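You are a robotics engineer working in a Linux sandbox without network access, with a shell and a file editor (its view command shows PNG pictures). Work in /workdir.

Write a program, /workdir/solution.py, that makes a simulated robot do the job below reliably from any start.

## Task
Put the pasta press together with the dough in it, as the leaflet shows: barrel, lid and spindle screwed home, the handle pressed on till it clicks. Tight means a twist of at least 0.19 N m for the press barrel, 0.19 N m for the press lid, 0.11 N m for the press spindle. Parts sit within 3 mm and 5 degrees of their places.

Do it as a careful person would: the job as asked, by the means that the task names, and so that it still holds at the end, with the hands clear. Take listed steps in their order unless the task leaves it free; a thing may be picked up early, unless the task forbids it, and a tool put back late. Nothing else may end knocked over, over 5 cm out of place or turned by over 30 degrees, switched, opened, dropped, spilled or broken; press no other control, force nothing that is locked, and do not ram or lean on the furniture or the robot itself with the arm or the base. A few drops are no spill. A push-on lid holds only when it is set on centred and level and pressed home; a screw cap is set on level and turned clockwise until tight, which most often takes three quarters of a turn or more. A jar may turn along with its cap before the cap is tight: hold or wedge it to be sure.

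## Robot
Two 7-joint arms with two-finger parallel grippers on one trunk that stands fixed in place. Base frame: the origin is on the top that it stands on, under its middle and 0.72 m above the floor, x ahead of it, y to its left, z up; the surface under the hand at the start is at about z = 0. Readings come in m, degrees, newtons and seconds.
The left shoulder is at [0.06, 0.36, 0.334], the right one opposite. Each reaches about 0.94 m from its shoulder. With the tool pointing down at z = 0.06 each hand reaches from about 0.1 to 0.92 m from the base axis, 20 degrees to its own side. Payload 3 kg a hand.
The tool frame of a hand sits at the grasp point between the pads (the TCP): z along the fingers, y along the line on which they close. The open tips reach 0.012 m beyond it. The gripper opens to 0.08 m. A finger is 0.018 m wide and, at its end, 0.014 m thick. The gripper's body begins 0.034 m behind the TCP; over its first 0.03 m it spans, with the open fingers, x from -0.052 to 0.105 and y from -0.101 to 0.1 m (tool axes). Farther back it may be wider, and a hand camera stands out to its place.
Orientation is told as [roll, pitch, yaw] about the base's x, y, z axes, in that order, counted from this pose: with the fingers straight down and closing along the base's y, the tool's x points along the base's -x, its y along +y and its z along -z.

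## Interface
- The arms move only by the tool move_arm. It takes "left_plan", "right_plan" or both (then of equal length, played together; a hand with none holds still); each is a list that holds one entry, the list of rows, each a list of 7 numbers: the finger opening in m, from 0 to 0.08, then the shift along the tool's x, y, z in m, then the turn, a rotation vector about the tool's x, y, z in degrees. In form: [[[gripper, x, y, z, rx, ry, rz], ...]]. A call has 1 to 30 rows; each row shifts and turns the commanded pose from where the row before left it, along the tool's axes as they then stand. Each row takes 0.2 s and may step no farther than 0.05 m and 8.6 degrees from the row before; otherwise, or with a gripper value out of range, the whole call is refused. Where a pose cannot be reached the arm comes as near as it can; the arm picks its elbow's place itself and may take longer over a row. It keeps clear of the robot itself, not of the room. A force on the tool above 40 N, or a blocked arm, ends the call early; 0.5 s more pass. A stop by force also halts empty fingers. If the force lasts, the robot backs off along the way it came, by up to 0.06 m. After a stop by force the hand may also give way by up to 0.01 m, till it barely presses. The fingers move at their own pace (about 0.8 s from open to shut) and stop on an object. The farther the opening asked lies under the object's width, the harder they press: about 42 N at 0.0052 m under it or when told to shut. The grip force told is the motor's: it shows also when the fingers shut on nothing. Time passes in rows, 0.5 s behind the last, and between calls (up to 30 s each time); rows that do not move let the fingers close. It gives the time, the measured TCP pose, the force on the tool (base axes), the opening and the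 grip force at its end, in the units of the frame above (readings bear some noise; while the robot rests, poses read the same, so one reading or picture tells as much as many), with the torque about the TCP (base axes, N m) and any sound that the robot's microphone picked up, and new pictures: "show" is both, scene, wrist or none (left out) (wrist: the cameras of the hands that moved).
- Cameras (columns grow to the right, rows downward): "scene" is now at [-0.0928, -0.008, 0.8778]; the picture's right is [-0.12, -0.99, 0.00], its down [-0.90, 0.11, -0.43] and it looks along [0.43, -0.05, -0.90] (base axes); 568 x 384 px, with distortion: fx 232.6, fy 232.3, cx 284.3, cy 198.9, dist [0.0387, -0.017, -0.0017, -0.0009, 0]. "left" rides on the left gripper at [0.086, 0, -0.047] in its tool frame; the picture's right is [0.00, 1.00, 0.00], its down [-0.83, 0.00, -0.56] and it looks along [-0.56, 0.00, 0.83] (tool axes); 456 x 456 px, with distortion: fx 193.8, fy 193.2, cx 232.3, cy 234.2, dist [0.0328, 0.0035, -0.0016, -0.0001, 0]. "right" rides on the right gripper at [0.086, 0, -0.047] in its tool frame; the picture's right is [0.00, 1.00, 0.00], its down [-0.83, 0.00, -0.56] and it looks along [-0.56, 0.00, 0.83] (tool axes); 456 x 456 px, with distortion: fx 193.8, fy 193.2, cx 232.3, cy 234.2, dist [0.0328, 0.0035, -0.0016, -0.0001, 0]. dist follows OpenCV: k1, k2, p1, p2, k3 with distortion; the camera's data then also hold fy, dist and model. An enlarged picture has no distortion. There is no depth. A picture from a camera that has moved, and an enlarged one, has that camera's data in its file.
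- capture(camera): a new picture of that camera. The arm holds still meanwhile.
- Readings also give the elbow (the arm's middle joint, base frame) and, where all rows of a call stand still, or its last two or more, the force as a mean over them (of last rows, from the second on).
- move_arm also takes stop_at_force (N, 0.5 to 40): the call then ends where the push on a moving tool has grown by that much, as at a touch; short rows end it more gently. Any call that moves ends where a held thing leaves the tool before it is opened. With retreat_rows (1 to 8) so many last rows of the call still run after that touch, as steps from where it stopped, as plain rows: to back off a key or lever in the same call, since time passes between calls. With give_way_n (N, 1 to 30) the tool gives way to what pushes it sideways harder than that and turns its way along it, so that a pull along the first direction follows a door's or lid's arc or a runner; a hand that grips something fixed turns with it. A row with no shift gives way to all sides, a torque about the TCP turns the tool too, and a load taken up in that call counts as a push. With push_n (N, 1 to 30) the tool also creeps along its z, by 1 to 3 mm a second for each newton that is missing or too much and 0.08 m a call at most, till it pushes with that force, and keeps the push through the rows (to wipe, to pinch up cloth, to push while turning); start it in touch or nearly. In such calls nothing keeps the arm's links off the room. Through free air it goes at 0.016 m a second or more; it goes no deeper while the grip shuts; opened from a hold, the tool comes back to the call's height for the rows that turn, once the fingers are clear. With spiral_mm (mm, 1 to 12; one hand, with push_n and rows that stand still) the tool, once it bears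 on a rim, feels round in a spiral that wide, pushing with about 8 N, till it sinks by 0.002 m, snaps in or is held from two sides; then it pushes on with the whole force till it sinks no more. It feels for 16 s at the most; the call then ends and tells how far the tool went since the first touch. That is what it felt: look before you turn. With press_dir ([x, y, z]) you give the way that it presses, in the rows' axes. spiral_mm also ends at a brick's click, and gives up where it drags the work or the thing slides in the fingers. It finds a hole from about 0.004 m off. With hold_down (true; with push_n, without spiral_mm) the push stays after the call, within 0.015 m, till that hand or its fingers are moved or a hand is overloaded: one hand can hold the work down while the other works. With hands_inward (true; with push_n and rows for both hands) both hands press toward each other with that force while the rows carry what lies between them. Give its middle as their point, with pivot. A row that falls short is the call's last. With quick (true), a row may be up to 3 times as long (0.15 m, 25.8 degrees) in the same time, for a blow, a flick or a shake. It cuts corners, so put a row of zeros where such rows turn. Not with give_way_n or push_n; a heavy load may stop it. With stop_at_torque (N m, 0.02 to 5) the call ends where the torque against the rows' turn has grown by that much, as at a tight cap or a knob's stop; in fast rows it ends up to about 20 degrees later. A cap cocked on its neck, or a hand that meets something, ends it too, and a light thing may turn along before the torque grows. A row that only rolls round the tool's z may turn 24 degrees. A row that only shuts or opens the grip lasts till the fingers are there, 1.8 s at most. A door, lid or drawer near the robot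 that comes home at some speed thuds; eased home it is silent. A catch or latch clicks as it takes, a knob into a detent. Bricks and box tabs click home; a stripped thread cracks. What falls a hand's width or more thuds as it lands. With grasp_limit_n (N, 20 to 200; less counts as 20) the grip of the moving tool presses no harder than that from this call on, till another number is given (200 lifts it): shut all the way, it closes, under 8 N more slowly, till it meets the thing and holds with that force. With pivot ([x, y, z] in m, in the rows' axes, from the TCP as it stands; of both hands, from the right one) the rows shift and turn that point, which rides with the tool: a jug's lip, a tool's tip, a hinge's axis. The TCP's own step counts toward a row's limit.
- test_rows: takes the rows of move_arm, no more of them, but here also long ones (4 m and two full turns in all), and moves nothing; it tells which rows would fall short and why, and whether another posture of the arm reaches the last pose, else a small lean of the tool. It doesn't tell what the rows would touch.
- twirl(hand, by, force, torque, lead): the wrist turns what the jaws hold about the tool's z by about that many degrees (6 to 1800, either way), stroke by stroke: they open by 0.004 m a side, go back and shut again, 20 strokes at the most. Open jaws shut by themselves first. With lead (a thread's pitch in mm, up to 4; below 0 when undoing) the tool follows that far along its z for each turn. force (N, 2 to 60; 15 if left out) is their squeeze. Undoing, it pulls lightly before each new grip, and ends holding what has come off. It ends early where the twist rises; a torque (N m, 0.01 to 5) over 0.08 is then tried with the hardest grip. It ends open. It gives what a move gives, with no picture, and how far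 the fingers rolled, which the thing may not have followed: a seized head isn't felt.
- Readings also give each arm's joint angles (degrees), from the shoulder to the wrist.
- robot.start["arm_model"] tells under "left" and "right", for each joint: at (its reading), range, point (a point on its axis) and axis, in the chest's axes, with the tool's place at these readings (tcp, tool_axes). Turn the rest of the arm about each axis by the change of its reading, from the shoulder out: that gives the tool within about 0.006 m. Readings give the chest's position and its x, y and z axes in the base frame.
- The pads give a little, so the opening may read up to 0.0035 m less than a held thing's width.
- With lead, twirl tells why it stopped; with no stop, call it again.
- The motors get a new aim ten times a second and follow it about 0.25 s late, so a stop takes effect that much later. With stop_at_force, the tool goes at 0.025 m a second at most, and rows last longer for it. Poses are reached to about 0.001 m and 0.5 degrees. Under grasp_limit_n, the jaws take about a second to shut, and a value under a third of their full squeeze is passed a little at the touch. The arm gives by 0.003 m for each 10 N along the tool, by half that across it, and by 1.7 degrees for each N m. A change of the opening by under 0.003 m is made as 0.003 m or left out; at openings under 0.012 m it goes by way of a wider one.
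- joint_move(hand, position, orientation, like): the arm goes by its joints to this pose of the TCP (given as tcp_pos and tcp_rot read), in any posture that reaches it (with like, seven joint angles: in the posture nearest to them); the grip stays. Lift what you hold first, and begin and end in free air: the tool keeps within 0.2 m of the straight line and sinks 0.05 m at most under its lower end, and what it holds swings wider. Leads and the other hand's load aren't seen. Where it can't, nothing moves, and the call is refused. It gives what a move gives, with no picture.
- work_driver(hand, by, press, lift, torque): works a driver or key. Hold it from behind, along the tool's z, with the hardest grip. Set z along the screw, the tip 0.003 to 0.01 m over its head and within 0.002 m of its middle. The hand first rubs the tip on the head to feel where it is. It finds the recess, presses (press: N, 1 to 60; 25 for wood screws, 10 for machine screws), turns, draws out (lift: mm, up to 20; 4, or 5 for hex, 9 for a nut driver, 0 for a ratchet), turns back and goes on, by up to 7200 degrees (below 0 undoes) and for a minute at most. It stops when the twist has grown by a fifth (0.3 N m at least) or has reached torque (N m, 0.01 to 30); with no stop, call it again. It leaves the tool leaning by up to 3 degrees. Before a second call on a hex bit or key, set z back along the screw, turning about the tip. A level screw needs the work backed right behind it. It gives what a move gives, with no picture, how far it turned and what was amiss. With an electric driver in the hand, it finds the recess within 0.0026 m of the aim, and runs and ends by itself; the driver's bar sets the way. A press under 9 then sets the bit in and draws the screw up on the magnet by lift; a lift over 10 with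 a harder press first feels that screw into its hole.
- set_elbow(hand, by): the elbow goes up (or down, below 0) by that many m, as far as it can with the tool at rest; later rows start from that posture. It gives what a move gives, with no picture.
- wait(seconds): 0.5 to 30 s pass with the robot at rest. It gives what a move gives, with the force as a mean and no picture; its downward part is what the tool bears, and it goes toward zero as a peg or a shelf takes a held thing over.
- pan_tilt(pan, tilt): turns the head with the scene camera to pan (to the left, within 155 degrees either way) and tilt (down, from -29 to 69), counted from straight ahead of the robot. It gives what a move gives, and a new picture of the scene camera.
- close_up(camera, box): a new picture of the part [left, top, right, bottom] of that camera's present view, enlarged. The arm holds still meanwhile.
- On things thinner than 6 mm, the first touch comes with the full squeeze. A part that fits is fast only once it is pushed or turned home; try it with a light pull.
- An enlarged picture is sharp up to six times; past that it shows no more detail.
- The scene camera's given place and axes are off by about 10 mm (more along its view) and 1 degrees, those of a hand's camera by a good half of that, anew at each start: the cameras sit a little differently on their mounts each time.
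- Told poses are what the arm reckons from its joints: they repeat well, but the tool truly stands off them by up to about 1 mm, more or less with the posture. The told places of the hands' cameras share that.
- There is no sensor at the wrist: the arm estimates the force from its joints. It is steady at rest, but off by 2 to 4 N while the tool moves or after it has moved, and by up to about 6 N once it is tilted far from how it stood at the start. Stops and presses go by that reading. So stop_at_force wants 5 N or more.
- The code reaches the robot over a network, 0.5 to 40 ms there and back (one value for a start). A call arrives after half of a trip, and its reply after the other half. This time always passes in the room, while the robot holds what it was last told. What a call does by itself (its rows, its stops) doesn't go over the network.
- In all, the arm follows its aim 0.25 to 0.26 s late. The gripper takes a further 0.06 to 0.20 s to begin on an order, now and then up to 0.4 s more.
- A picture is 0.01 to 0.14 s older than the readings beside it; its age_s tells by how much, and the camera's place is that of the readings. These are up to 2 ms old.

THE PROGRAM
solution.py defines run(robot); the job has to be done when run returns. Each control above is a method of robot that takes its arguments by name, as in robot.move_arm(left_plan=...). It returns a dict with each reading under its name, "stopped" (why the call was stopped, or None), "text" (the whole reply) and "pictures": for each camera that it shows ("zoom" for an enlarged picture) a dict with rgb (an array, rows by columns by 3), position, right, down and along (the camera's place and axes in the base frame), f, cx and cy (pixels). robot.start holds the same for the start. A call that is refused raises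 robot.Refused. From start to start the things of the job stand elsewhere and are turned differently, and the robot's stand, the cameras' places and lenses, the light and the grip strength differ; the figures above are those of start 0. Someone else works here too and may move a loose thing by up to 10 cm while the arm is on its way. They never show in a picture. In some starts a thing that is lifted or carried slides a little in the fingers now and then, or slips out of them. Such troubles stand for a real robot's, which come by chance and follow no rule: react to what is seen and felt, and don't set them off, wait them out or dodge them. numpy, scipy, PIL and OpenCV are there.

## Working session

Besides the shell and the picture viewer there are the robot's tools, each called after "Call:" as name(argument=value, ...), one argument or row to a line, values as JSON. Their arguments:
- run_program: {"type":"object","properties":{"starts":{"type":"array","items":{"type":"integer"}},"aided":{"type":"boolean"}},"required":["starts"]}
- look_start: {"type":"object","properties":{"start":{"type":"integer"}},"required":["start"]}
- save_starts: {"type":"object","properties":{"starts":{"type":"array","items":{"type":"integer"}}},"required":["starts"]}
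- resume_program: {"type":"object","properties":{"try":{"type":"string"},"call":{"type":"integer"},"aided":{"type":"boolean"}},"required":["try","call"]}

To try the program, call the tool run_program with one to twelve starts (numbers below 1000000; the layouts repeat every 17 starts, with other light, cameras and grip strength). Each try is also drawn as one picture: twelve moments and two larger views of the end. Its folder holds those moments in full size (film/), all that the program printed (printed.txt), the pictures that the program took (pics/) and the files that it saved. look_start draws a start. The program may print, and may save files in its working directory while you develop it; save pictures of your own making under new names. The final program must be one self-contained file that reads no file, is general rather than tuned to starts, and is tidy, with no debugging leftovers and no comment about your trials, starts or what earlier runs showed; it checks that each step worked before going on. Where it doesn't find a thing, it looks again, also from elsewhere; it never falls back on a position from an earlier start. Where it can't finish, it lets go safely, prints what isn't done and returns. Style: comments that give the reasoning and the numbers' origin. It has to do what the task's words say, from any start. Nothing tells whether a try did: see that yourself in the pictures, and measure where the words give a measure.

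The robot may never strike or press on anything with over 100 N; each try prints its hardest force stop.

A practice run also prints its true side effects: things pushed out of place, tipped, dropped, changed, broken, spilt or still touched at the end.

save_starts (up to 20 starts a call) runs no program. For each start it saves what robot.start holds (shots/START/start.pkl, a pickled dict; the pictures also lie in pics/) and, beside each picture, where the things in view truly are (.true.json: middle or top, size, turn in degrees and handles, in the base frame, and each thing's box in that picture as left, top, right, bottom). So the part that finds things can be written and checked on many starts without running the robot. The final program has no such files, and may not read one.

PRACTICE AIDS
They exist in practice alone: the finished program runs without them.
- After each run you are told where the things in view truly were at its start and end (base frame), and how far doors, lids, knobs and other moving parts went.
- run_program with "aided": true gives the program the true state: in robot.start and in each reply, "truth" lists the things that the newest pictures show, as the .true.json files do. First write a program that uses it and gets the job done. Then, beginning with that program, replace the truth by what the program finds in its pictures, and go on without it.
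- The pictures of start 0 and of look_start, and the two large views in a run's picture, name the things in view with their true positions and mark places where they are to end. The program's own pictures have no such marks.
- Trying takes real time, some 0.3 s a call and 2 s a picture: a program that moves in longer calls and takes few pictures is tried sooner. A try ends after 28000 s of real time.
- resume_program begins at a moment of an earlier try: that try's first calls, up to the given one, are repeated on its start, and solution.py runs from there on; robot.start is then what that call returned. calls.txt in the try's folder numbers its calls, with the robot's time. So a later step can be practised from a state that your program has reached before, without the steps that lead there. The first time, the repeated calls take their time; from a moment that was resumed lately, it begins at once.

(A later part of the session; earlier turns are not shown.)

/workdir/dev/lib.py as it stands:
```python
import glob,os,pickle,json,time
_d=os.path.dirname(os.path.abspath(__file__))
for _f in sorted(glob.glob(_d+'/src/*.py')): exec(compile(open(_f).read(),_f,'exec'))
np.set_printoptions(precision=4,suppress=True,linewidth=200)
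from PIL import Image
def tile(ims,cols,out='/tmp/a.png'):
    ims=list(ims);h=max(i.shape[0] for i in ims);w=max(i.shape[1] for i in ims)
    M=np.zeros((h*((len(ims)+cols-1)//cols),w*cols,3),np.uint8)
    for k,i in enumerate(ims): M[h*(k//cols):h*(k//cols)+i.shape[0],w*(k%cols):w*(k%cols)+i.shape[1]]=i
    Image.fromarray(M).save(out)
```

```bash
cd /workdir/dev; cat src/90_job.py src/70_relief.py src/74_finding.py
```

```text
# -------------------------------------------------------------------- the job

class Job:
    ROUNDS = 24  # moves and mishaps that one part may take
    SEARCHES = 3  # of the whole table for one thing, in vain

    def __init__(self, robot):
        self.scene = Scene()
        self.mover = Mover(Link(robot), self.scene)
        self.looker = Looker(self.mover)
        self.handler = Handler(self.looker)
        self.to_do = list(SEATS)
        self.last_seen = {}  # of things that were lost: the spot near which to look first
        self.tries = 0  # to put the part down out of its present hold

    def work(self):
        for arm in self.mover.arms:
            self.looker.calibrate(arm)
        self.looker.survey([STAND, HOLDER, *SEATS])
        self.mover.floor = 0.0
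        while self.to_do:
            self.mover.restless = 0.0
            if not self.persist(self.advance, self.to_do[0], self.ROUNDS):
                return
            self.to_do.pop(0)

    def persist(self, step, part, rounds):
        """Repeat a step until it says that it is through, with a fresh start after each trouble."""
        trouble = None
        for _ in range(rounds):
            try:
                if trouble:
                    trouble = None
                    self.withdraw()
                if step(part):
                    return True
            except Trouble as new:
                print(f"{part.name}: {new}")
                trouble = new
                self.mover.restless += 0.15
                if isinstance(trouble, Lost):
                    self.last_seen[trouble.part] = trouble.spot
                    self.scene.loose.pop(trouble.part, None)
                    self.scene.fitted.pop(trouble.part, None)
                    self.scene.hole = None
        return False

    def withdraw(self):
        """Lift the hand out of whatever it was at."""
        arm = self.mover.carrier or self.mover.active
        if arm and arm.tool[2, 3] < 0.34:
            arm.slide(shifted(arm.tool, LIFT * Z), 5 * MM, stop_at_force=12)

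    def advance(self, part):
        """Do the next thing that the part needs, as things now stand. True once it is home."""
        scene, handler, arm = self.scene, self.handler, self.mover.carrier
        if STAND not in scene.loose:
            self.find(STAND)
        elif part in scene.fitted:
            return self.finish(part)
        elif arm:
            route = Router(self.mover, part).next(arm, self.tries < 3)
            if not route.moves:
                raise Trouble("there is no place to put it")
            self.tries = 0 if route.taker else self.tries + 1
            (handler.hand_over if route.taker else handler.put)(route)
        elif part not in scene.loose:
            self.find(part)
        elif part is HANDLE and scene.hole is None:
            self.looker.find_hole()
        else:
            route = Router(self.mover, part).first()
            if not route.moves:
                raise Lost(part, scene.loose[part][:3, 3], "no hand can take it")
            self.tries = 0
            handler.take(part, route)
        return False

    def find(self, thing):
        """A part that was lost over the press may well have fallen into its place."""
        scene, spot = self.scene, self.last_seen.get(thing)
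        over_press = thing is not STAND and spot is not None and np.hypot(*(spot - scene.on_axis(0)[:3, 3])[:2]) < 0.05
        for _ in range(self.SEARCHES):
            at = self.looker.in_press(thing) if over_press else None
            if at is None:
                self.looker.survey([thing], spot)
            elif thing is HANDLE:  # it cannot be pressed home from a hold that is not known
                scene.loose[thing] = at
            else:
                scene.fitted[thing] = at[2, 3]
            if thing in scene.loose or thing in scene.fitted:
                return
            self.mover.restless += 0.3
        raise Hopeless(f"the {thing.name} is nowhere to be seen")

    def finish(self, part):
        """Screw or press a part that rests in its place, and see that it is home."""
        seat, handler = SEATS[part], self.handler
        turns = handler.screw(part) if seat.lead else None
        # The click, and getting tight after just the thread's length, are the surest signs; else the camera tells.
        if part is HANDLE and self.mover.carrier:
            handler.press(self.mover.carrier)
        elif turns is None or abs(turns - seat.turns) > 0.7:
            at = self.looker.in_press(part)
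            if at is None:
                raise Lost(part, self.scene.on_axis(0)[:3, 3], "it does not sit in its place")
            if seat.lead and (turns is None or at[2, 3] > seat.home + seat.doubt):
                handler.unscrew(part)
                raise Trouble("it has not run down its thread")
        self.scene.fitted[part] = seat.home
        return True

    def set_down(self, part):
        arm = self.mover.carrier
        route = Router(self.mover, part).lay_down(arm, arm.held.hold) if arm else Route()
        if route.moves:
            self.handler.put(route)
        return not self.mover.carrier

    def leave(self):
        """Empty hands, clear of the table."""
        if self.mover.carrier:
            self.persist(self.set_down, self.mover.carrier.held.part, 4)
        for arm in self.mover.arms:
            with contextlib.suppress(Trouble):
                if arm.held:  # no bare place was within reach: it goes onto what lies below
                    self.handler.feel(arm, shifted(arm.tool, -arm.tool[2, 3] * Z), 4 * MM)
                    self.handler.let_go(arm)
                self.mover.park(arm)


def run(robot):
    job = Job(robot)
    try:
        job.work()
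    except (Trouble, Hopeless) as why:
        print(f"Stopped: {why}.")
    finally:
        job.leave()
        print("Not done: " + ", ".join(part.name for part in job.to_do) if job.to_do else "The press is together.")
# ------------------------------------------------- what stands on the table

CEILING = 0.27  # nothing on the table is taken to be taller than this


def relief(views):
    """Points on the things that pictures from a few places show, by sweeping a level plane up
    through the scene: where it meets a surface, the pictures laid onto it agree. The last
    picture is the middle one; of two opposite ones the better counts, as one may be blocked."""
    def prepared(view):
        lens = np.array([[view.f[0], 0, view.centre[0]], [0, view.f[1], view.centre[1]], [0, 0, 1]])
        image = np.sqrt(cv2.undistort(view.smoothed(0.7), lens, view.dist))
        # Fine detail alone is compared: the exposure changes from picture to picture.
        return image - cv2.GaussianBlur(image, (0, 0), 3), lens @ view.camera[:3, :3].T

    def from_plane(view, matrix, height):
        return matrix @ np.array([X, Y, height * Z - view.eye]).T

    middle = views[-1]
    images, matrices = zip(*map(prepared, views))
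    heights = middle.eye[2] - 1 / np.linspace(1 / (middle.eye[2] + 0.03), 1 / (middle.eye[2] - CEILING), 80)
    costs = []
    for height in heights:
        back = np.linalg.inv(from_plane(middle, matrices[-1], height))
        unlike = [cv2.GaussianBlur(cv2.transform(cv2.absdiff(images[-1], cv2.warpPerspective(
            image, from_plane(view, matrix, height) @ back, tuple(middle.size.tolist()),
            flags=cv2.INTER_LINEAR | cv2.WARP_INVERSE_MAP)), np.ones((1, 3))), (0, 0), 1.6)
            for view, image, matrix in zip(views[:-1], images, matrices)]
        costs.append(np.minimum(unlike[0], unlike[2]) + np.minimum(unlike[1], unlike[3]))
    costs = np.array(costs)
    best, least = costs.argmin(0), costs.min(0)
    rival = np.where(np.abs(np.arange(len(heights))[:, None, None] - best) > 6, costs, np.inf).min(0)
    sure = (least < 0.62 * rival) & (rival - least > 0.25) & (best < len(heights) - 1)
    # A true surface shows as a patch of like heights; what is left are chance matches.
    levels = np.where(sure, best + 1, 0).astype(np.int16)
    cv2.filterSpeckles(levels, 0, 30, 2)
    # An edge lends its height to the plain ground beside it, so only the edge itself is kept.
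    slope = sum(np.abs(cv2.Sobel(images[-1], -1, *d)).sum(2) for d in ((1, 0), (0, 1)))
    row, column = np.nonzero(levels * (slope > 0.5 * cv2.dilate(slope, np.ones((7, 7)))))
    rays = np.c_[column, row, np.ones(len(row))] @ np.linalg.inv(matrices[-1]).T
    points = middle.eye + rays * ((heights[best[row, column]] - middle.eye[2]) / rays[:, 2])[:, None]
    return points[(rays[:, 2] < -0.5 * np.linalg.norm(rays, axis=1)) & in_sight(middle, points)]


def colour_cast(view):
    """The chroma of the grey table top, which is the commonest one under the camera."""
    ground = view.eye * [1, 1, 0] + grid(*[np.linspace(-0.25, 0.25, 50)] * 2, [0])
    found = sampled(view.chroma(2), view.project(ground[in_sight(view, ground)]))
    cast = np.median(found, 0)
    for _ in range(5):
        cast = np.median(found[np.argsort(np.linalg.norm(found - cast, axis=1))[:len(found) // 3]], 0)
    return cast
# ------------------------------------------------------------ finding a part

CELL = 3 * MM  # of the view from above in which parts are looked for
LOOSE = freedom_of([(X, 8 * MM), (Y, 8 * MM), (Z, 6 * MM)], [(X, 4), (Y, 4), (Z, 10)])
ON_TABLE = freedom_of([(X, 4 * MM), (Y, 4 * MM), (Z, 0.4 * MM)], [(X, 0.5), (Y, 0.5), (Z, 5)])


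def likeness(view, part, at, others=()):
    """How far a part at this pose fills its outline with its own colours, less how far they
    spill over it."""
    corners = view.project(apply(at, grid(*part.shape.bounds.T)))
    low, high = np.clip([corners.min(0) - 8, corners.max(0) + 8], 0, view.size - 1)
    step = max(np.sqrt(np.prod(high - low) / 2500), 1)
    pixels = grid(*[np.arange(a, b + step, step) for a, b in zip(low, high)])
    pixels = pixels.reshape(-1, len(np.arange(low[1], high[1] + step, step)), 2)
    rays = view.rays(pixels.reshape(-1, 2))
    distance = np.linalg.norm(apply(at, part.shape.middle) - view.eye)
    behind = apply(inverse(at), view.eye + (distance + part.shape.reach) * rays)
    free = in_sight(view, view.eye + distance * rays, others).reshape(pixels.shape[:2])
    colour, *minor = sorted(part.coats, key=lambda c: c == "steel")
    covers = {c: shape.hides(behind, apply(inverse(at), view.eye)).reshape(free.shape) for c, shape in part.coats.items()}
    body = np.any(list(covers.values()), 0)
    halo = ndimage.binary_dilation(body, iterations=4) & ~ndimage.binary_dilation(body, iterations=2) & free
    if (body & free).sum() < 0.25 * body.sum() + 5 or not halo.any():
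        return 0.0
    painted = np.max([covers[c] * sampled(view.paint(c), pixels) for c in covers], 0)
    fills = [painted[cover & free].mean() for cover in covers.values() if (cover & free).any()]
    return float(min(fills) - 0.7 * sampled(view.paint(colour), pixels[halo]).mean())


def guesses(view, part, rest, yaws, centre, radius, floor):
    """Likely poses of a part in one way of resting: each colour's picture is laid onto the level
    of the solids that bear it, and compared with their plan view. Gives lists of like poses."""
    half = int(part.shape.reach / CELL) + 5
    cells = np.arange(-int(radius / CELL) - half, int(radius / CELL) + half + 1) * CELL
    ground = grid(centre[0] + cells, centre[1] + cells, [floor])
    scores = np.zeros((len(yaws), len(cells), len(cells)), np.float32)
    for colour, shape in part.coats.items():
        cloud = apply(rest, shape.cloud(CELL))
        level = ground + np.percentile(cloud[:, 2], 70) * Z
        above = np.where(in_sight(view, level), sampled(view.paint(colour), view.project(level)), 0.1)
        above = above.reshape(scores.shape[1:]).astype(np.float32)
        for score, yaw in zip(scores, yaws):
            plan = np.zeros((2 * half + 1,) * 2, np.uint8)
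            plan[tuple((cloud @ turn(Z, yaw).T / CELL + half + 0.5).astype(int).T[:2])] = 1
            plan = cv2.morphologyEx(plan, cv2.MORPH_CLOSE, np.ones((2, 2)), anchor=(0, 0))
            halo = cv2.dilate(plan, np.ones((9, 9))) - cv2.dilate(plan, np.ones((5, 5)))
            fill, spill = (cv2.filter2D(above, -1, k / k.sum()) for k in (plan, halo))
            # The root makes a little spill count, as at the ends of a rim that only looks like a rod.
            score += (fill - (colour != "steel") * 0.6 * np.sqrt(np.maximum(spill, 0))) / len(part.coats)
    best = np.pad(scores.max(0)[half:-half, half:-half], half)
    peaks = np.flatnonzero((best == ndimage.maximum_filter(best, 15)) & (best > 0.2))
    found = []
    for peak in peaks[np.argsort(-best.flat[peaks])][:6]:
        row, column = np.unravel_index(peak, best.shape)
        window = scores[:, max(row - 5, 0):row + 6, max(column - 5, 0):column + 6]
        poses = []
        for i in np.flatnonzero(window.max((1, 2)) > best.flat[peak] - 0.1):
            a, b = np.unravel_index(window[i].argmax(), window.shape[1:])
            spot = ground[(max(row - 5, 0) + a) * len(cells) + max(column - 5, 0) + b]
            poses.append(pose(spot, turn(Z, yaws[i])) @ rest)
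        found.append((best.flat[peak], poses))
    return found


def ribbing(view, at):
    """How much of the light's change along the spindle's shank has the thread's pitch of 4 mm."""
    along = np.arange(6, 64, 0.5) * MM
    toward = unit(apply(inverse(at), view.eye) * [1, 1, 0])
    lines = np.array([0.0055 * turn(Z, a) @ toward for a in range(-45, 46, 15)])[:, None] + along[:, None] * Z
    light = view.colours(view.project(apply(at, lines.reshape(-1, 3))))[:, 1].reshape(len(lines), -1)
    light -= ndimage.uniform_filter1d(light, 24)
    waves = np.exp(2j * np.pi * along[:, None] / (np.linspace(3.8, 4.2, 9) * MM))
    return float((np.abs(light @ waves) ** 2).sum(0).max() * 2 / len(along) / ((light ** 2).sum() + 9 * light.size))


def rolls(at):
    """The handle in the same place, with each of its four faces down in turn."""
    return at @ pose(HANDLE.shape.middle, turn(X, np.arange(0, 360, 90))) @ pose(-HANDLE.shape.middle)


def facing(at, way):
    """The handle in the same place, rolled so that its hole faces that way."""
    return max(rolls(at), key=lambda roll: -roll[:3, 2] @ way)


def hole_sign(view, at):
    """How plainly the face that would bear the handle's hole shows one."""
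    if unit(view.eye - at[:3, 3]) @ -at[:3, 2] < 0.4:
        return 0.0
    aside = np.arange(-2, 2.1, 0.5) * MM
    return float(outline_scores(view, HOLE, at @ pose(grid(aside, aside, [0])), 0.4 * MM).max())


def worth(view, part, at, share, others):
    """How well a pose accounts for a picture; about 0.5 and more for the true one. Edges count by
    their length, less the fifth that chance bears out, so that a way of resting does not win
    by having few of them to show."""
    middle = apply(at, part.shape.middle)
    usual = pose(middle, part.rests[0][0][:3, :3]) @ pose(-part.shape.middle)
    length, usual = ((0.4 + 0.6 * part.shape.edges(apply(inverse(p), view.eye), 2 * MM)[2]).sum() for p in (at, usual))
    value = ((share - 0.2) * min(length / usual, 1.2) + likeness(view, part, at, others)) / 2
    if part is SPINDLE and view.pixel_size(middle) < 1.2 * MM and at[2, 2] < 0.7:
        value += 0.5 * min(ribbing(view, at), 0.4) - 0.1
    lowest = apply(at, part.cloud)[:, 2].min()
    return value - 15 * max(-lowest - 3 * MM, 0)  # nothing sinks into the table


def matched(views, part, poses, radius, others=(), freedom=LOOSE, keep=2):
    """The best fit that starts from one of the poses, as (worth, pose). Each is tried up to
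    radius aside, along the first two rows of freedom."""
    view = views[-1]
    slack = max(radius / 7, view.pixel_size(apply(poses[0], part.shape.middle)))
    aside = np.arange(-int(radius / slack), int(radius / slack) + 1) * slack
    aside = pose(np.vstack([np.zeros(2), grid(aside, aside)]) @ unit(freedom[:2, :3]))
    tried = [(outline_scores(view, part.shape, aside @ at, slack, others), at) for at in poses]
    tried.sort(key=lambda t: -t[0].max())
    fits = [refine(views, part.shape, aside[s.argmax()] @ at, freedom, 3 * slack, others) for s, at in tried[:keep]]
    return max(((worth(view, part, at, share, others), at) for at, share in fits), key=lambda f: f[0])


def search(views, part, centre, radius, others=(), floor=0.0):
    """Every likely place of a part round a spot, as (worth, pose), the best first."""
    likely = [g for rest, yaws in part.rests for g in guesses(views[-1], part, rest, yaws, centre, radius, floor)]
    likely = [poses for score, poses in likely if score > max(s for s, _ in likely) - 0.3]
    return sorted((matched(views, part, poses, 0.01, others) for poses in likely), key=lambda f: -f[0])


def grounded(views, part, fit, others=()):
    """One picture tells a thing's distance poorly. Where it all but rests on the table, it is
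    fitted again as doing so, unless the picture speaks against that."""
    value, at = fit
    middle, eye = apply(at, part.shape.middle), views[-1].eye
    rest = max((rest for rest, _ in part.rests), key=lambda rest: rest[2, :3] @ at[2, :3] if part is HANDLE
               else -abs(np.arccos(rest[2, 2]) - np.arccos(np.clip(at[2, 2], -1, 1))))
    # The part's own direction that points up at rest; a round part may have rolled.
    up = rest[2, :3] if part is HANDLE else np.r_[np.hypot(*rest[2, :2]) * unit(at[2, :2]), rest[2, 2]]
    height = apply(rest, part.shape.middle)[2]
    # How the handle has rolled shows only on its small block, so that is not trusted.
    slant = abs(90 - angle_between(at[:3, 0], Z)) if part is HANDLE else angle_between(up, at[2, :3])
    if slant > 6 or abs(middle[2] - height) > 0.03 * np.linalg.norm(eye - middle):
        return fit
    spot = middle + (eye - middle) * (height - middle[2]) / (eye - middle)[2]
    level = pose(spot, aligning(at[:3, :3] @ up, Z) @ at[:3, :3]) @ pose(-part.shape.middle)
    again = matched(views, part, [level], 2 * MM, others, ON_TABLE)
    return again if again[0] > value - 0.06 else fit
```

```bash
cd /workdir/dev; cat dbg.py; cat pl.py; cat m.py; cat src/65_eye.py
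```

```text
# ---- development logging
import pickle,time,os
_D=dict(truth={},n=0,link=None,t0=time.process_time())
_N={'pasta press stand':STAND,'bronze pasta die':DIE,'pasta dough':DOUGH,'press piston':PISTON,'press barrel':BARREL,'press lid':LID,'press spindle':SPINDLE,'press handle':HANDLE,'spindle holder':HOLDER}
np.set_printoptions(precision=4,suppress=True,linewidth=220)
_log=[];_print=print
def _say(*a):
    if not _log: _log.append(open('log.txt','w'))
    _print(f"[{_D['link'].reading['t']:.0f} c{time.process_time()-_D['t0']:.0f}]",*a,flush=True,file=_log[0])
def print(*a):
    _say('>>>',*a);_D['np']=_D.get('np',0)+1
    if _D['np']>9: _print('too many troubles');raise SystemExit
    if str(a[0]).startswith(('Not done','Stopped','The press')): _print(*a)
def _call(self,control,**k):
    _D['link']=self
    if time.time()-_D.setdefault('w0',time.time())>4200: _print('dev time limit');raise SystemExit
    try: r=_call0(self,control,**k)
    except Refusal as e: _say('REFUSED',control,str(e)[:150]);raise
    for t in r.get('truth') or []:
        if t['name'] in _N: _D['truth'][_N[t['name']]]=t
    if 'left_tcp_pos' in r:
        extra=' | '.join(l for l in r['text'].split('\n') if l and not l.startswith(('left_','right_','chest','head pan','t:','truth')))
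        if r['stopped'] or 'heard' in extra or control=='twirl' or 'spiral_mm' in k:
            s=k.get('hand') or ('left' if 'left_plan' in k else 'right')
            _say('   ',control,{a:b for a,b in k.items() if 'plan' not in a and a not in('like','position','orientation')},'z',r[s+'_tcp_pos'][2],'F',r[s+'_ft_force'],'Tz',r[s+'_wrist_torque'][2],'w',r[s+'_gripper_width'],('grip %.1f '%r[s+'_gripper_force'])+' | '.join(x for x in extra.split(' | ') if 'joints allow' not in x).replace('the commanded pose now lies on the row','').replace('the force on the tool changed by as much as was asked','touch')[:200])
    return r
_call0=Link.call;Link.call=_call
def _err(part,at):
    part=DOUGH if part.name=='dough' else part
    t=_D['truth'].get({SOCKET:STAND,SQUARE:SPINDLE}.get(part,part))
    if t is None: return ''
    m=apply(at,{SOCKET:STAND,SQUARE:SPINDLE}.get(part,part).shape.middle)
    return f"err {((m-t['centre'])*1000).round(1)} true {t['tilt']}/{t['yaw']:.0f}"
_last=[]
def _matched(views,part,poses,radius,others=(),freedom=LOOSE,keep=2):
    r=_matched0(views,part,poses,radius,others,freedom,keep);_last.append((views[-1],part,r,others,poses,freedom));del _last[:-40];return r
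_matched0=matched;matched=_matched
def _pic(tag,*more):
    v0=_last[-1][0];view,part,(w,at),others,poses,freedom=max([l for l in _last if l[0] is v0][-2:] if tag in('locate',) else [l for l in _last if l[0] is v0],key=lambda l:l[2][0])
    _D['n']+=1;name=f"d{_D['n']:03d}_{tag}_{part.name.split()[-1]}"
    im=view.rgb.copy();p,px,n,wt=edges_in(view,part.shape,at,5*view.pixel_size(apply(at,part.shape.middle)),others)
    for u,k in zip(px,wt): cv2.circle(im,(int(round(u[0])),int(round(u[1]))),1,(255,0,0) if k==1 else (0,255,255),-1)
    cv2.imwrite(name+'.jpg',im[...,::-1])
    nm={id(p.shape):p.name for p in [*_N.values(),SOCKET,SQUARE]}
    pickle.dump(dict(rgb=view.rgb,f=view.f,centre=view.centre,camera=view.camera,cast=view.cast,tool=view.own[0][1],opening=2*view.own[0][0].solids[1].frame[1,3],part=part.name,at=at,poses=poses,freedom=freedom,others=[(nm[id(s)],a) for s,a in others],truth={k.name:v for k,v in _D['truth'].items()}),open(name+'.pkl','wb'))
    _say(' ',name,f'w {w:.2f} at {at[:3,3]} tilt {angle_between(at[:3,2],Z):.1f} yaw {np.degrees(np.arctan2(at[1,0],at[0,0])):.0f}',_err(part,at),*more)
def _wrap(cls,name,after=None,before=None):
    f=getattr(cls,name)
    def g(self,*a,**k):
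        if before: before(self,*a,**k)
        r=None
        try:
            r=f(self,*a,**k);return r
        finally:
            if after:
                try: after(self,r,*a,**k)
                except Exception as e: print('dbg',name,repr(e))
    setattr(cls,name,g)
def _hold(h): g=h.grasp;return f"hold p{(g[:3,3]*1000).round(1)} tilt {angle_between(g[:3,2],-Z)*np.sign(g[2,0]):.1f} w{h.width*1000:.0f}"
for _n in ('locate','aim','in_press'): _wrap(Looker,_n,(lambda n:lambda s,r,*a,**k:_last and _pic(n))(_n),lambda *a,**k:_last.clear())
_wrap(Looker,'in_hand',lambda s,r,arm,*a:_pic('hand',_hold(arm.held.hold),'open',arm.opening,'grip',arm.read('gripper_force')))
_wrap(Looker,'look_down',lambda s,r,v,aside,wanted,w:(_say('vantage',v,{p.name:round(float(x),2) for p,x in w.items()}),_D.update(w=w)))
_wrap(Looker,'survey',lambda s,r,wanted,*a:[_say('   ',p.name,apply(at,p.shape.middle),f'tilt {angle_between(at[:3,2],Z):.0f}',_err(p,at)) for p,at in s.scene.loose.items() if p in wanted])
def _route(tag):
    def g(s,r,*a):
        _say(tag,s.part.name,f'merit {r.merit:.2f}',*((r.arm.side,_hold(r.hold),'q',r.moves[0].joints.round(),'seat',r.seat and r.seat.mouth,r.base[:2,3] if r.seat else '','HANDOVER '+_hold(r.taker.hold) if r.taker else '') if r.moves else ()))
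        if not r.moves: pickle.dump(dict(loose={p.name:a for p,a in s.scene.loose.items()},fitted={p.name:a for p,a in s.scene.fitted.items()},rough=s.scene.rough),open('scene_fail.pkl','wb'))
    return g
_wrap(Router,'first',_route('FIRST'));_wrap(Router,'next',_route('NEXT'))
_wrap(Handler,'lower',lambda s,r,arm,goal,**k:_say('  lowered',((arm.tool-goal)[:3,3]*1000).round(1),'F',arm.force))
def _scene(s,name): pickle.dump(dict(loose={p.name:a for p,a in s.scene.loose.items()},fitted={p.name:a for p,a in s.scene.fitted.items()},rough=s.scene.rough,joints=[a.joints for a in s.mover.arms]),open(name+'.pkl','wb'))
_wrap(Looker,'survey',lambda s,r,wanted,*a:len(wanted)>1 and _scene(s,'scene'))
_hs0=hole_sign
def hole_sign(view,at):
    r=_hs0(view,at)
    if r:
        if _D.get('hv') is not view: _D['hv']=view;_pic('hole')
        _say('    hole sign',(-at[:3,2]).round(1),round(r,2))
    return r
_wrap(Handler,'screw',lambda s,r,p:_say('SCREWED',p.name,r))
def _neg(s,r,part):
    i=list(SEATS).index(part)
    if r and i<5 and os.environ.get('NEG','1')=='1':
        _say('NEGATIVE');_say('NEG RESULT',list(SEATS)[i+1].name,s.looker.in_press(list(SEATS)[i+1]) is not None)
_wrap(Job,'finish',_neg)
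_wrap(Job,'leave',lambda s,r:_say('END',[p.name for p in s.to_do]))

from lib import *
import sys
PARTS={p.name:p for p in (STAND,HOLDER,*SEATS)}
class FakeArm:
    def __init__(s,side): s.side=side;s.joints=PARKED;s.held=None;s.opening=WIDE
    tool=property(lambda s:tool_poses(s.side,s.joints)[0])
def world(f):
    d=pickle.load(open(f,'rb'));sc=Scene();sc.loose={PARTS[k]:v for k,v in d['loose'].items()};sc.fitted={PARTS[k]:v for k,v in d.get('fitted',{}).items()};sc.rough=d['rough']
    m=Mover.__new__(Mover);m.scene=sc;m.arms=[FakeArm(s) for s in SHOULDER];m.floor=0;m.restless=0;m.chance=np.random.default_rng(0)
    return m
def plan_pic(m,c=None,r=0.3,n=500):
    sc=m.scene;c=sc.loose[STAND][:2,3] if c is None else c
    im=np.full((n,n,3),255,np.uint8)
    def px(p): return np.c_[n/2-(p[:,1]-c[1])/r*n/2,n/2-(p[:,0]-c[0])/r*n/2].astype(int)
    R=sc.rough[np.argsort(sc.rough[:,2])]
    R=R[(np.abs(R[:,:2]-c)<r).all(1)];col=cv2.applyColorMap(np.uint8(np.minimum(R[:,2:]/.12,1)*255),cv2.COLORMAP_JET)[:,0,::-1]
    for k,u in zip(col.tolist(),px(R).tolist()): cv2.circle(im,u,2,k,-1)
    for part,at in sc.things():
        for u in px(apply(at,part.cloud)): cv2.circle(im,tuple(u),1,(90,90,90),-1)
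    for b in np.vstack([TRUNK_BALLS[:2],*(LINK_BALLS[0]+[*s,0] for s in SHOULDER.values())]): cv2.circle(im,tuple(px(b[None])[0]),int(b[3]/r*n/2),(255,0,255),1)
    return im
def why(m,part):
    R=Router(m,part);at=m.scene.loose[part]
    for h in HOLDS[part]:
        tools=[f@h.grasp for f in alike(part,at)];st=np.array([[backed(t,STAND_OFF),backed(t,STAND_OFF/3),t,shifted(t,LIFT*Z)] for t in tools if t[2,2]<-.15])
        if not len(st): continue
        s=f"{(h.grasp[:3,3]*1000).round()} {angle_between(h.grasp[:3,2],-Z)*np.sign(h.grasp[2,0]):.0f} serves {serves(part,h)}"
        for a in m.arms:
            hr=R.spaces[a].hand_room(st.reshape(-1,4,4),jaw_room(h),False).reshape(len(st),-1).min(1)
            s+=f" | {a.side} hand {hr.max()*1000:.0f} low {lowest_finger(st[:,2],jaw_room(h)).max()*1000:.1f} take {R.take(a,h,at).merit:.1f} fit {R.fit(a,h).merit:.1f}"
        print(s)
def parts_room(sp,joints):
    centres=link_centres(sp.side,joints)
    moving, inner, outer = LINK_OF_BALL >= 3, np.isin(LINK_OF_BALL, (1, 2)), LINK_OF_BALL >= 5
    hand = hand_balls(WIDE)[::2]
    ends = np.concatenate([centres[:, outer], apply(tool_poses(sp.side, joints), hand[:, :3])], 1)
    links, radii = centres[:, moving], LINK_RADII[moving]
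    forearm = np.flatnonzero(LINK_OF_BALL == 5)[:-3];nt=len(TRUNK_BALLS);nb=nt+2*len(LINK_BALLS[0])
    g=lambda b:ball_gaps(links, radii, b[:, :3], b[:, 3])
    return np.array([sp.among_things(links, radii),(links[..., 2] - radii).min(-1),g(sp.robot[:nt]),g(sp.robot[nt:nb]),g(sp.robot[nb:]),
      ball_gaps(ends, np.r_[LINK_RADII[outer], hand[:, 3]], centres[:, inner], LINK_RADII[inner]),ball_gaps(ends[:, outer.sum():], hand[:, 3], centres[:, forearm], LINK_RADII[forearm])]).T
def limits(m,part,holds=None,top=8):
    R=Router(m,part);at=m.scene.loose[part];out=[]
    for h in holds or HOLDS[part]:
        T=np.array(alike(part,at))@h.grasp;T=T[(T[:,2,2]<-.15)&(lowest_finger(T,jaw_room(h))>-.0025)]
        for t in T:
            st=np.array([backed(t,STAND_OFF),backed(t,STAND_OFF/3),t,shifted(t,LIFT*Z)])
            for a in m.arms:
                sp=R.spaces[a];hr=sp.hand_room(st,jaw_room(h),False).min()
                if hr<-.004: continue
                rolls=np.arange(-203,114,3.);J=postures(a.side,np.tile(st,(len(rolls),1,1)),np.repeat(rolls,4)).reshape(len(rolls),4,4,7).swapaxes(1,2).reshape(-1,4,7)
                J=J[(joint_room(J).min(1)>2)&(np.ptp(J,axis=1).max(1)<50)]
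                if not len(J): continue
                P=parts_room(sp,J.reshape(-1,7)).reshape(len(J),4,-1).min(1);i=P.min(1).argmax()
                out.append((min(P[i].min()-.008,hr),f"{a.side} tilt {angle_between(h.grasp[:3,2],-Z)*np.sign(h.grasp[2,0]):.0f} h{h.grasp[2,3]*1000:.0f} roll {np.degrees(np.arcsin(t[2,1])):.0f} hand {hr*1000:.0f} things/table/post/bases/other/self/fore {(P[i]*1000).round().astype(int)} q {J[i,2].round().astype(int)}"))
    for o in sorted(out,key=lambda o:-o[0])[:top]: print(o[1])
if __name__=='__main__':
    ims=[]
    for a in sys.argv[1:]:
        run,st,f,name=a.split(':');m=world(f'/workdir/runs/{int(run):03d}_start{st}/{f}.pkl');part=PARTS[name];print(a,m.scene.loose[part][:3,3],m.scene.loose[part][2,2].round(2));why(m,part);ims.append(plan_pic(m,m.scene.loose[part][:2,3],.22,400))
    tile(ims,min(len(ims),3))
import sys,glob,cv2,numpy as np
run=sorted(glob.glob(f'/workdir/runs/{int(sys.argv[1]):03d}_*'+(f'start{sys.argv[2]}' if sys.argv[2]!='-' else '')))[0]
ims=[]
for a in sys.argv[3:]:
    f=glob.glob(f'{run}/d{int(a):03d}_*.jpg')[0] if a.isdigit() else glob.glob(f'{run}/{a}')[0]
    im=cv2.imread(f);im=cv2.resize(im,(400,int(400*im.shape[0]/im.shape[1])),interpolation=cv2.INTER_AREA);cv2.putText(im,f.split('/')[-1][:-4],(3,14),0,0.5,(0,255,0),1);ims.append(im)
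c=min(len(ims),3 if len(ims)!=4 else 2);M=np.zeros((400*((len(ims)+c-1)//c),400*c,3),np.uint8)
for k,i in enumerate(ims): M[400*(k//c):400*(k//c)+i.shape[0],400*(k%c):400*(k%c)+400]=i
cv2.imwrite('/tmp/a.png',M)
# -------------------------------------------------------------- hand cameras

# The edges of one finger that stand out in its camera's picture, in mm in tool axes with y
# counted from the pad: the pad's back face, its side, the slanting shank and the tip.
FINGER_EDGES = np.array([
    [(8.87, 0.6, -4.83), (8.87, 7.3, -4.83)], [(-8.83, 0.6, -4.89), (-8.83, 6, -4.89)],
    [(8.22, -0.05, -4.83), (2.52, -0.05, -4.85)], [(-2.48, -0.05, -4.87), (-8.18, -0.05, -4.89)],
    [(8.86, 9.5, -3.87), (8.82, 9.5, 7.03)], [(8.92, 14.33, -3.87), (8.88, 14.33, 7.03)],
    [(9.48, 7.67, -5.37), (9.52, 15.41, -17.37)], [(-9.44, 8.34, -5.43), (-9.4, 14.63, -17.43)],
    [(9.48, 15.29, -5.37), (9.5, 18.89, -10.87)], [(7.75, 2, 11.21), (7.75, 12, 11.21)]])


def hand_shape(opening):
    """What the hand hides from its own camera, with about 1 mm to spare all round."""
    solids = [Block((-26, -102, -110), (24, 102, -33))]
    for half in (0, 180):
        finger = pose(rotation=turn(Z, half)) @ pose(opening / 2 * Y)
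        solids += [Block((-10, 0, -6), (10, 15.5, 13), frame=finger),
                   Block((-10.6, -4.5, -42), (10.6, 4.5, 2), frame=finger @ pose((0, 0.0115, -0.005), turn(X, 32))),
                   Block((-13, 8, -35), (13, 40, -27), frame=finger)]
    return Shape(*solids)


class Eye:
    """The camera on one hand."""

    def __init__(self, arm):
        self.arm = arm
        self.lens = arm.link.call("capture", camera=arm.side)["pictures"][arm.side]
        self.mount = inverse(arm.tool) @ told_camera(self.lens)
        self.cast = None

    def view(self, picture):
        arm = self.arm
        load = [(arm.held.part.shape, arm.tool @ inverse(arm.held.hold.grasp))] if arm.held else []
        return View(picture, arm.tool @ self.mount, [(hand_shape(arm.opening), arm.tool), *load], self.cast)

    def snap(self):
        return self.view(self.arm.link.call("capture", camera=self.arm.side)["pictures"][self.arm.side])

    def enlarged(self, middle, side):
        """A square of the present view; an enlargement shows no more detail past six times."""
        size = np.array(self.lens["rgb"].shape[1::-1])
        side = int(np.clip(side, size.min() / 6, size.min() - 1))
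        corner = np.clip(np.subtract(middle, side / 2), 0, size - 1 - side).astype(int)
        reply = self.arm.link.call("close_up", camera=self.arm.side, box=[*corner.tolist(), *(corner + side).tolist()])
        return self.view(reply["pictures"]["zoom"])

    def close_up(self, points, margin):
        """A picture that takes in the points with a margin (m) round them."""
        whole = self.view(self.lens)
        pixels = np.clip(whole.project(points), 0, whole.size)
        return self.enlarged((pixels.min(0) + pixels.max(0)) / 2,
                             np.ptp(pixels, axis=0).max() + 2 * margin / whole.pixel_size(np.mean(points, 0)))

    def calibrate(self):
        """The camera sits some mm and a degree off its told place. The hand's own open fingers
        are a known pattern in its view, so fitting their edges tells where it truly sits."""
        tool = self.arm.tool
        finger = FINGER_EDGES + [0, self.arm.opening / 2 / MM, 0]
        fingers = [finger, finger * [1, -1, 1]]
        views = [self.close_up(apply(tool, f.reshape(-1, 3) * MM), 0.012) for f in fingers]
        found, agreement = fit_fingers(views, Shape(Wire(np.vstack(fingers))), tool)
        if agreement > 0.5:
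            self.mount = inverse(found) @ tool @ self.mount
        return agreement > 0.5


def fit_fingers(views, pattern, tool):
    for view in views:
        view.own = ()
    poses = tool @ pose(np.vstack([np.zeros(3), grid(*[np.arange(-21, 21.1, 1.5) * MM] * 3)]))
    scores = sum(outline_scores(view, pattern, poses, 0.8 * MM, count=60) for view in views)
    freedom = freedom_of([(a, 5 * MM) for a in np.eye(3)], [(a, 2) for a in np.eye(3)])
    fits = [refine(views, pattern, poses[i], freedom, 2 * MM) for i in np.argsort(-scores)[:12:3]]
    return refine(views, pattern, max(fits, key=lambda fit: fit[1])[0], freedom, 0.5 * MM)
```

```bash
cd /workdir/dev; cat src/40_camera.py src/55_fitting.py; sed -n 1,138p src/50_shapes.py | grep -nE "^class|    def |^def "
```

```text
# ------------------------------------------------------------------- cameras

# In the plane of View.chroma, with the grey table at the origin: hue and how far it may be off
# (degrees), least and greatest distance from grey.
COLOURS = {"green": (140, 30, 0.16, 2), "brass": (71, 10, 0.62, 3), "bronze": (52, 9, 0.55, 2),
           "dough": (78, 14, 0.2, 0.7), "blue": (226, 25, 0.25, 3), "wood": (34, 12, 0.2, 0.8),
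           "steel": (0, 360, -1, 0.2), "thread": (0, 360, -1, 0.18)}


class View:
    """A picture with its camera's pose (x right, y down, z along the view) and lens, and the
    robot's own parts that stand in it, as (shape, pose)."""

    def __init__(self, picture, camera, own=(), cast=(0, 0)):
        self.rgb = np.asarray(picture["rgb"])
        self.camera, self.own, self.cast = camera, own, cast
        self.f = np.array([picture["f"], picture.get("fy", picture["f"])])
        self.centre = np.array([picture["cx"], picture["cy"]])
        self.dist = np.array(picture.get("dist", np.zeros(5)))
        self.size = np.array(self.rgb.shape[1::-1])
        self.eye = camera[:3, 3]
        self.kept = {}

    def project(self, points):
        """Pixels of points in the base frame, by OpenCV's lens model; far off for what lies behind."""
        local = (np.asarray(points) - self.eye) @ self.camera[:3, :3]
        flat = local[..., :2] / np.maximum(local[..., 2:], 1e-4)
        if self.dist.any():
            k1, k2, p1, p2, k3 = self.dist
            x, y = flat[..., 0], flat[..., 1]
            square = np.minimum(x * x + y * y, 3)  # the polynomial folds back outside the picture
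            flat = (flat * (1 + square * (k1 + square * (k2 + square * k3)))[..., None]
                    + np.stack([2 * p1 * x * y + p2 * (square + 2 * x * x),
                                2 * p2 * x * y + p1 * (square + 2 * y * y)], -1) * (square < 3)[..., None])
        return np.clip(flat * self.f + self.centre, -1e4, 1e4)

    def rays(self, pixels):
        """Directions in which the pixels look, in the base frame."""
        flat = cv2.undistortPoints(((pixels - self.centre) / self.f)[:, None], np.eye(3), self.dist)[:, 0]
        return unit(np.c_[flat, np.ones(len(flat))]) @ self.camera[:3, :3].T

    def shows(self, pixels, border=2):
        return ((pixels >= border) & (pixels <= self.size - 1 - border)).all(-1)

    def pixel_size(self, point):
        """Metres that one pixel covers at a point."""
        return max((point - self.eye) @ self.camera[:3, 2], 0.02) / self.f[0]

    def smoothed(self, blur):
        blur = round(blur * 2) / 2 if blur > 1 else 0.7
        if blur not in self.kept:
            self.kept[blur] = cv2.GaussianBlur(self.rgb.astype(np.float32), (0, 0), blur)
        return self.kept[blur]

    def colours(self, pixels, blur=0.7):
        """Colours at pixel positions, from the picture smoothed by blur pixels."""
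        return sampled(self.smoothed(blur), pixels)

    def edge_field(self, slack):
        """At each pixel, how much of an edge lies within slack pixels (0 to 1), times the cosine
        and sine of twice its direction: light on dark and dark on light then count alike."""
        slack = max(round(slack * 2) / 2, 1)
        if ("edges", slack) not in self.kept:
            blur = max(0.7, slack / 2)
            gx, gy = (cv2.Sobel(self.smoothed(blur), -1, *d) / 8 for d in ((1, 0), (0, 1)))
            doubled = np.dstack([(gx * gx - gy * gy).mean(2), (2 * gx * gy).mean(2)])
            strength = np.sqrt((gx * gx + gy * gy).mean(2))
            field = doubled * (saturated(3 * max(blur, 1) * strength / edge_step(self.smoothed(blur)))
                               / (strength ** 2 + 1e-6))[..., None]
            self.kept["edges", slack] = cv2.GaussianBlur(field, (0, 0), slack / 2)
        return self.kept["edges", slack]

    def chroma(self, blur):
        """Logarithms of red to green and of green to blue: they do not change with the light's strength."""
        return -np.diff(np.log(self.smoothed(blur) + 3), axis=-1)

    def paint(self, colour):
        """How much each pixel looks like a colour of COLOURS, from 0 to 1."""
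        if colour not in self.kept:
            a, b = np.moveaxis(self.chroma(0.7) - np.float32(self.cast), -1, 0)
            hue, spread, least, most = COLOURS[colour]
            off = np.abs((np.degrees(np.arctan2(b, a)) - hue + 180) % 360 - 180)
            depth = np.hypot(a, b)
            like = ramp(spread - off, 6) * ramp(depth - least, 0.1) * ramp(most - depth, 0.1)
            if colour == "thread":  # grey as the table is, but it glints where the table is plain
                light = np.log(self.smoothed(0.7)[..., 1] + 10)
                blur = np.clip(0.003 / self.pixel_size(self.eye * [1, 1, 0]), 1.3, 12)
                swing = cv2.GaussianBlur(np.abs(light - cv2.GaussianBlur(light, (0, 0), blur)), (0, 0), blur / 2)
                like = like * ramp(swing - 0.05, 0.06)
            if colour in ("brass", "bronze"):  # where metal mirrors the lamp, its colour is burnt out
                like = np.maximum(like, 0.6 * ramp(self.smoothed(0.7)[..., 0] - 235, 20))
            self.kept[colour] = like.astype(np.float32)
        return self.kept[colour]


def edge_step(colours):
    """A step of so many grey levels counts as half an edge; the top's marbling stays under it."""
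    return 4.5 + 0.07 * colours.mean(-1)


def ramp(value, width):
    return np.clip(0.5 + value / width, 0, 1)


def sampled(image, pixels):
    flat = np.asarray(pixels, np.float32).reshape(-1, 2)
    rows = np.resize(flat, (len(flat) // 1000 + 1, 1000, 2))  # remap wants a picture of modest width
    found = cv2.remap(image, rows, None, cv2.INTER_LINEAR, borderMode=cv2.BORDER_REPLICATE)
    return found.reshape((-1,) + image.shape[2:])[:len(flat)].reshape(np.shape(pixels)[:-1] + image.shape[2:])


def saturated(strength):
    return strength ** 2 / (1 + strength ** 2)


def told_camera(picture):
    axes = np.array([picture["right"], picture["down"], picture["along"]]).T
    return pose(picture["position"], Rotation.from_matrix(axes).as_matrix())


def told_tool(reading, side):
    rotation = Rotation.from_euler("xyz", reading[side + "_tcp_rot"], degrees=True).as_matrix()
    return pose(reading[side + "_tcp_pos"], rotation @ TOOL_DOWN)


# ------------------------------------------------- fitting shapes to pictures

def edge_strength(view, pixels, normals, offsets, blur):
    """How much of an edge there is (0 to 1) at offsets along each point's normal."""
    along = normals[:, ::-1] * [1, -1]
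    spots = pixels[:, None] + offsets[:, None] * normals[:, None]
    half = max(blur, 1.0) * normals[:, None]
    step = np.mean([view.colours(spots + aside + half, blur) - view.colours(spots + aside - half, blur)
                    for aside in np.array([-1.5, 0, 1.5])[:, None, None, None] * blur * along[:, None]], 0)
    return 1.5 * np.linalg.norm(step, axis=-1) / np.sqrt(3) / edge_step(view.colours(spots, blur))


def in_sight(view, points, others=()):
    """Which points are hidden neither by the camera's own hand nor by the other things?"""
    seen = view.shows(view.project(points))
    for shape, at in [*others, *view.own]:
        back = inverse(at)
        seen[seen] = ~shape.hides(apply(back, points[seen]), apply(back, view.eye))
    return seen


def edges_in(view, shape, at, step, others=()):
    """A shape's edge points that a picture shows: in the base frame, as pixels with their
    normals, and with their weights (an outline is surer to show than a crease)."""
    points, directions, outline = shape.edges(apply(inverse(at), view.eye), step)
    points, directions = apply(at, points), directions @ at[:3, :3].T
    pixels = view.project(points)
    along = view.project(points + 0.1 * MM * directions) - pixels
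    seen = in_sight(view, points, others)
    seen &= np.linalg.norm(along, axis=1) * view.pixel_size(apply(at, shape.middle)) > 0.02 * MM
    return points[seen], pixels[seen], unit(along[seen])[:, ::-1] * [1, -1], np.where(outline[seen], 1.0, 0.4)


def edge_peaks(view, pixels, normals, reach, blur):
    """The edges within reach (pixels) along each normal: their offsets and worth, (n, m) each."""
    spacing = max(blur, 1.0) / 2
    offsets = np.arange(-int(reach / spacing) - 1, int(reach / spacing) + 2) * spacing
    strength = edge_strength(view, pixels, normals, offsets, blur)
    before, middle, after = strength[:, :-2], strength[:, 1:-1], strength[:, 2:]
    peak = (middle > before) & (middle >= after)
    exact = (before - after) / np.minimum(before - 2 * middle + after, -1e-6) / 2
    return offsets[1:-1] + spacing * np.clip(exact, -0.5, 0.5), saturated(middle) * peak


def pulled(offsets, worth, expected, spread):
    """Where the edges near the expected offsets draw each point, and how firmly (0 to 1)."""
    share = worth * np.exp(-0.5 * ((offsets - expected[:, None]) / spread) ** 2)
    total = share.sum(1)
    return (share * offsets).sum(1) / np.maximum(total, 1e-9), total / (total + 0.25)


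def outline_scores(view, shape, poses, slack, others=(), count=120):
    """How well a picture's edges agree with a shape at each of many like poses (about 0 for
    none, up to 1), forgiving errors of slack m. The first pose settles which edges show."""
    size = view.pixel_size(apply(poses[0], shape.middle))
    points, _, normals, weights = edges_in(view, shape, poses[0], max(shape.reach / 14, 2 * size), others)
    if len(points) < 8:
        return np.zeros(len(poses))
    some = np.linspace(0, len(points) - 1, min(count, len(points))).astype(int)
    pixels = view.project(apply(poses, apply(inverse(poses[0]), points[some])))
    x, y = normals[some].T
    agreement = sampled(view.edge_field(slack / size), pixels) * np.c_[x * x - y * y, 2 * x * y]
    return (agreement.sum(-1) * view.shows(pixels)) @ weights[some] / weights[some].sum()


def twisted(at, middle, six):
    """The pose moved by a shift and a small turn about a point, both in base axes."""
    return pose(middle) @ nudge(six) @ pose(-middle) @ at


def refine(views, shape, at, freedom, reach, others=()):
    """Draw a shape's edges onto the pictures' from up to reach m off. Each row of freedom is a
    motion (shift, turn about the shape's middle) of the size that is to be expected.
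    Gives the pose and the share of its edges that the pictures then bear out."""
    moved = np.zeros(len(freedom))
    middle = apply(at, shape.middle)
    sizes = [view.pixel_size(middle) for view in views]
    least = 2.5 * min(sizes)
    for span in np.geomspace(max(reach, least), least, max(int(np.log2(max(reach / least, 1)) + 2.5), 2)):
        found = []
        for view, size in zip(views, sizes):
            points, pixels, normals, weights = edges_in(view, shape, at, max(shape.reach / 30, 2 * size), others)
            if len(points) >= 6:
                far = max(span / size, 2.5)
                slopes = np.array([((view.project(points + 0.01 * (f[:3] + np.cross(f[3:], points - middle)))
                                     - pixels) * normals).sum(1) / 0.01 for f in freedom]).T
                found.append((*edge_peaks(view, pixels, normals, far, max(0.7, far / 6)), slopes, weights, far, size))
        if not found:
            return at, 0.0
        # Neighbouring points err alike: all of them together count as 40 measurements.
        each = 40 / sum(len(f[0]) for f in found)
        step = np.zeros(len(freedom))
        for narrowing in np.geomspace(2, 5, 6):
            matrix, pull = np.eye(len(freedom)), -moved
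            for offsets, worth, slopes, weights, far, _ in found:
                spread = max(far / narrowing, 0.7)
                target, firm = pulled(offsets, worth, slopes @ step, spread)
                weighted = slopes.T * weights * firm * each / spread ** 2
                matrix, pull = matrix + weighted @ slopes, pull + weighted @ target
            step = np.linalg.solve(matrix, pull)
        at, moved = twisted(at, middle, step @ freedom), moved + step
        middle = apply(at, shape.middle)
    borne = [(worth * (np.abs(offsets - (slopes @ step)[:, None]) < max(1.2, 0.25 * MM / size))).max(1) @ weights
             for offsets, worth, slopes, weights, _, size in found]
    return at, float(sum(borne) / sum(f[3].sum() for f in found))


def freedom_of(shifts=(), turns=()):
    """Rows for refine from (direction, m) and (axis, degrees) pairs."""
    return np.array([[*(d * np.asarray(v)), 0, 0, 0] for v, d in shifts]
                    + [[0, 0, 0, *(np.radians(d) * np.asarray(v))] for v, d in turns])


5:class Lathe:
11:    def __init__(self, profile, frame=np.eye(4)):
23:    def holds(self, points):
28:    def edges(self, eye, step):
50:class Block:
53:    def __init__(self, low, high, inset=0.0, frame=np.eye(4)):
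56:    def holds(self, points):
60:    def edges(self, eye, step):
73:class Wire(Block):
76:    def __init__(self, ends, frame=np.eye(4)):
80:    def holds(self, points):
83:    def edges(self, eye, step):
87:def line(start, end, count, outline):
92:class Shape:
93:    def __init__(self, *solids):
100:    def holds(self, points):
103:    def hides(self, points, eye):
119:    def edges(self, eye, step):
128:    def cloud(self, step=4 * MM):
```

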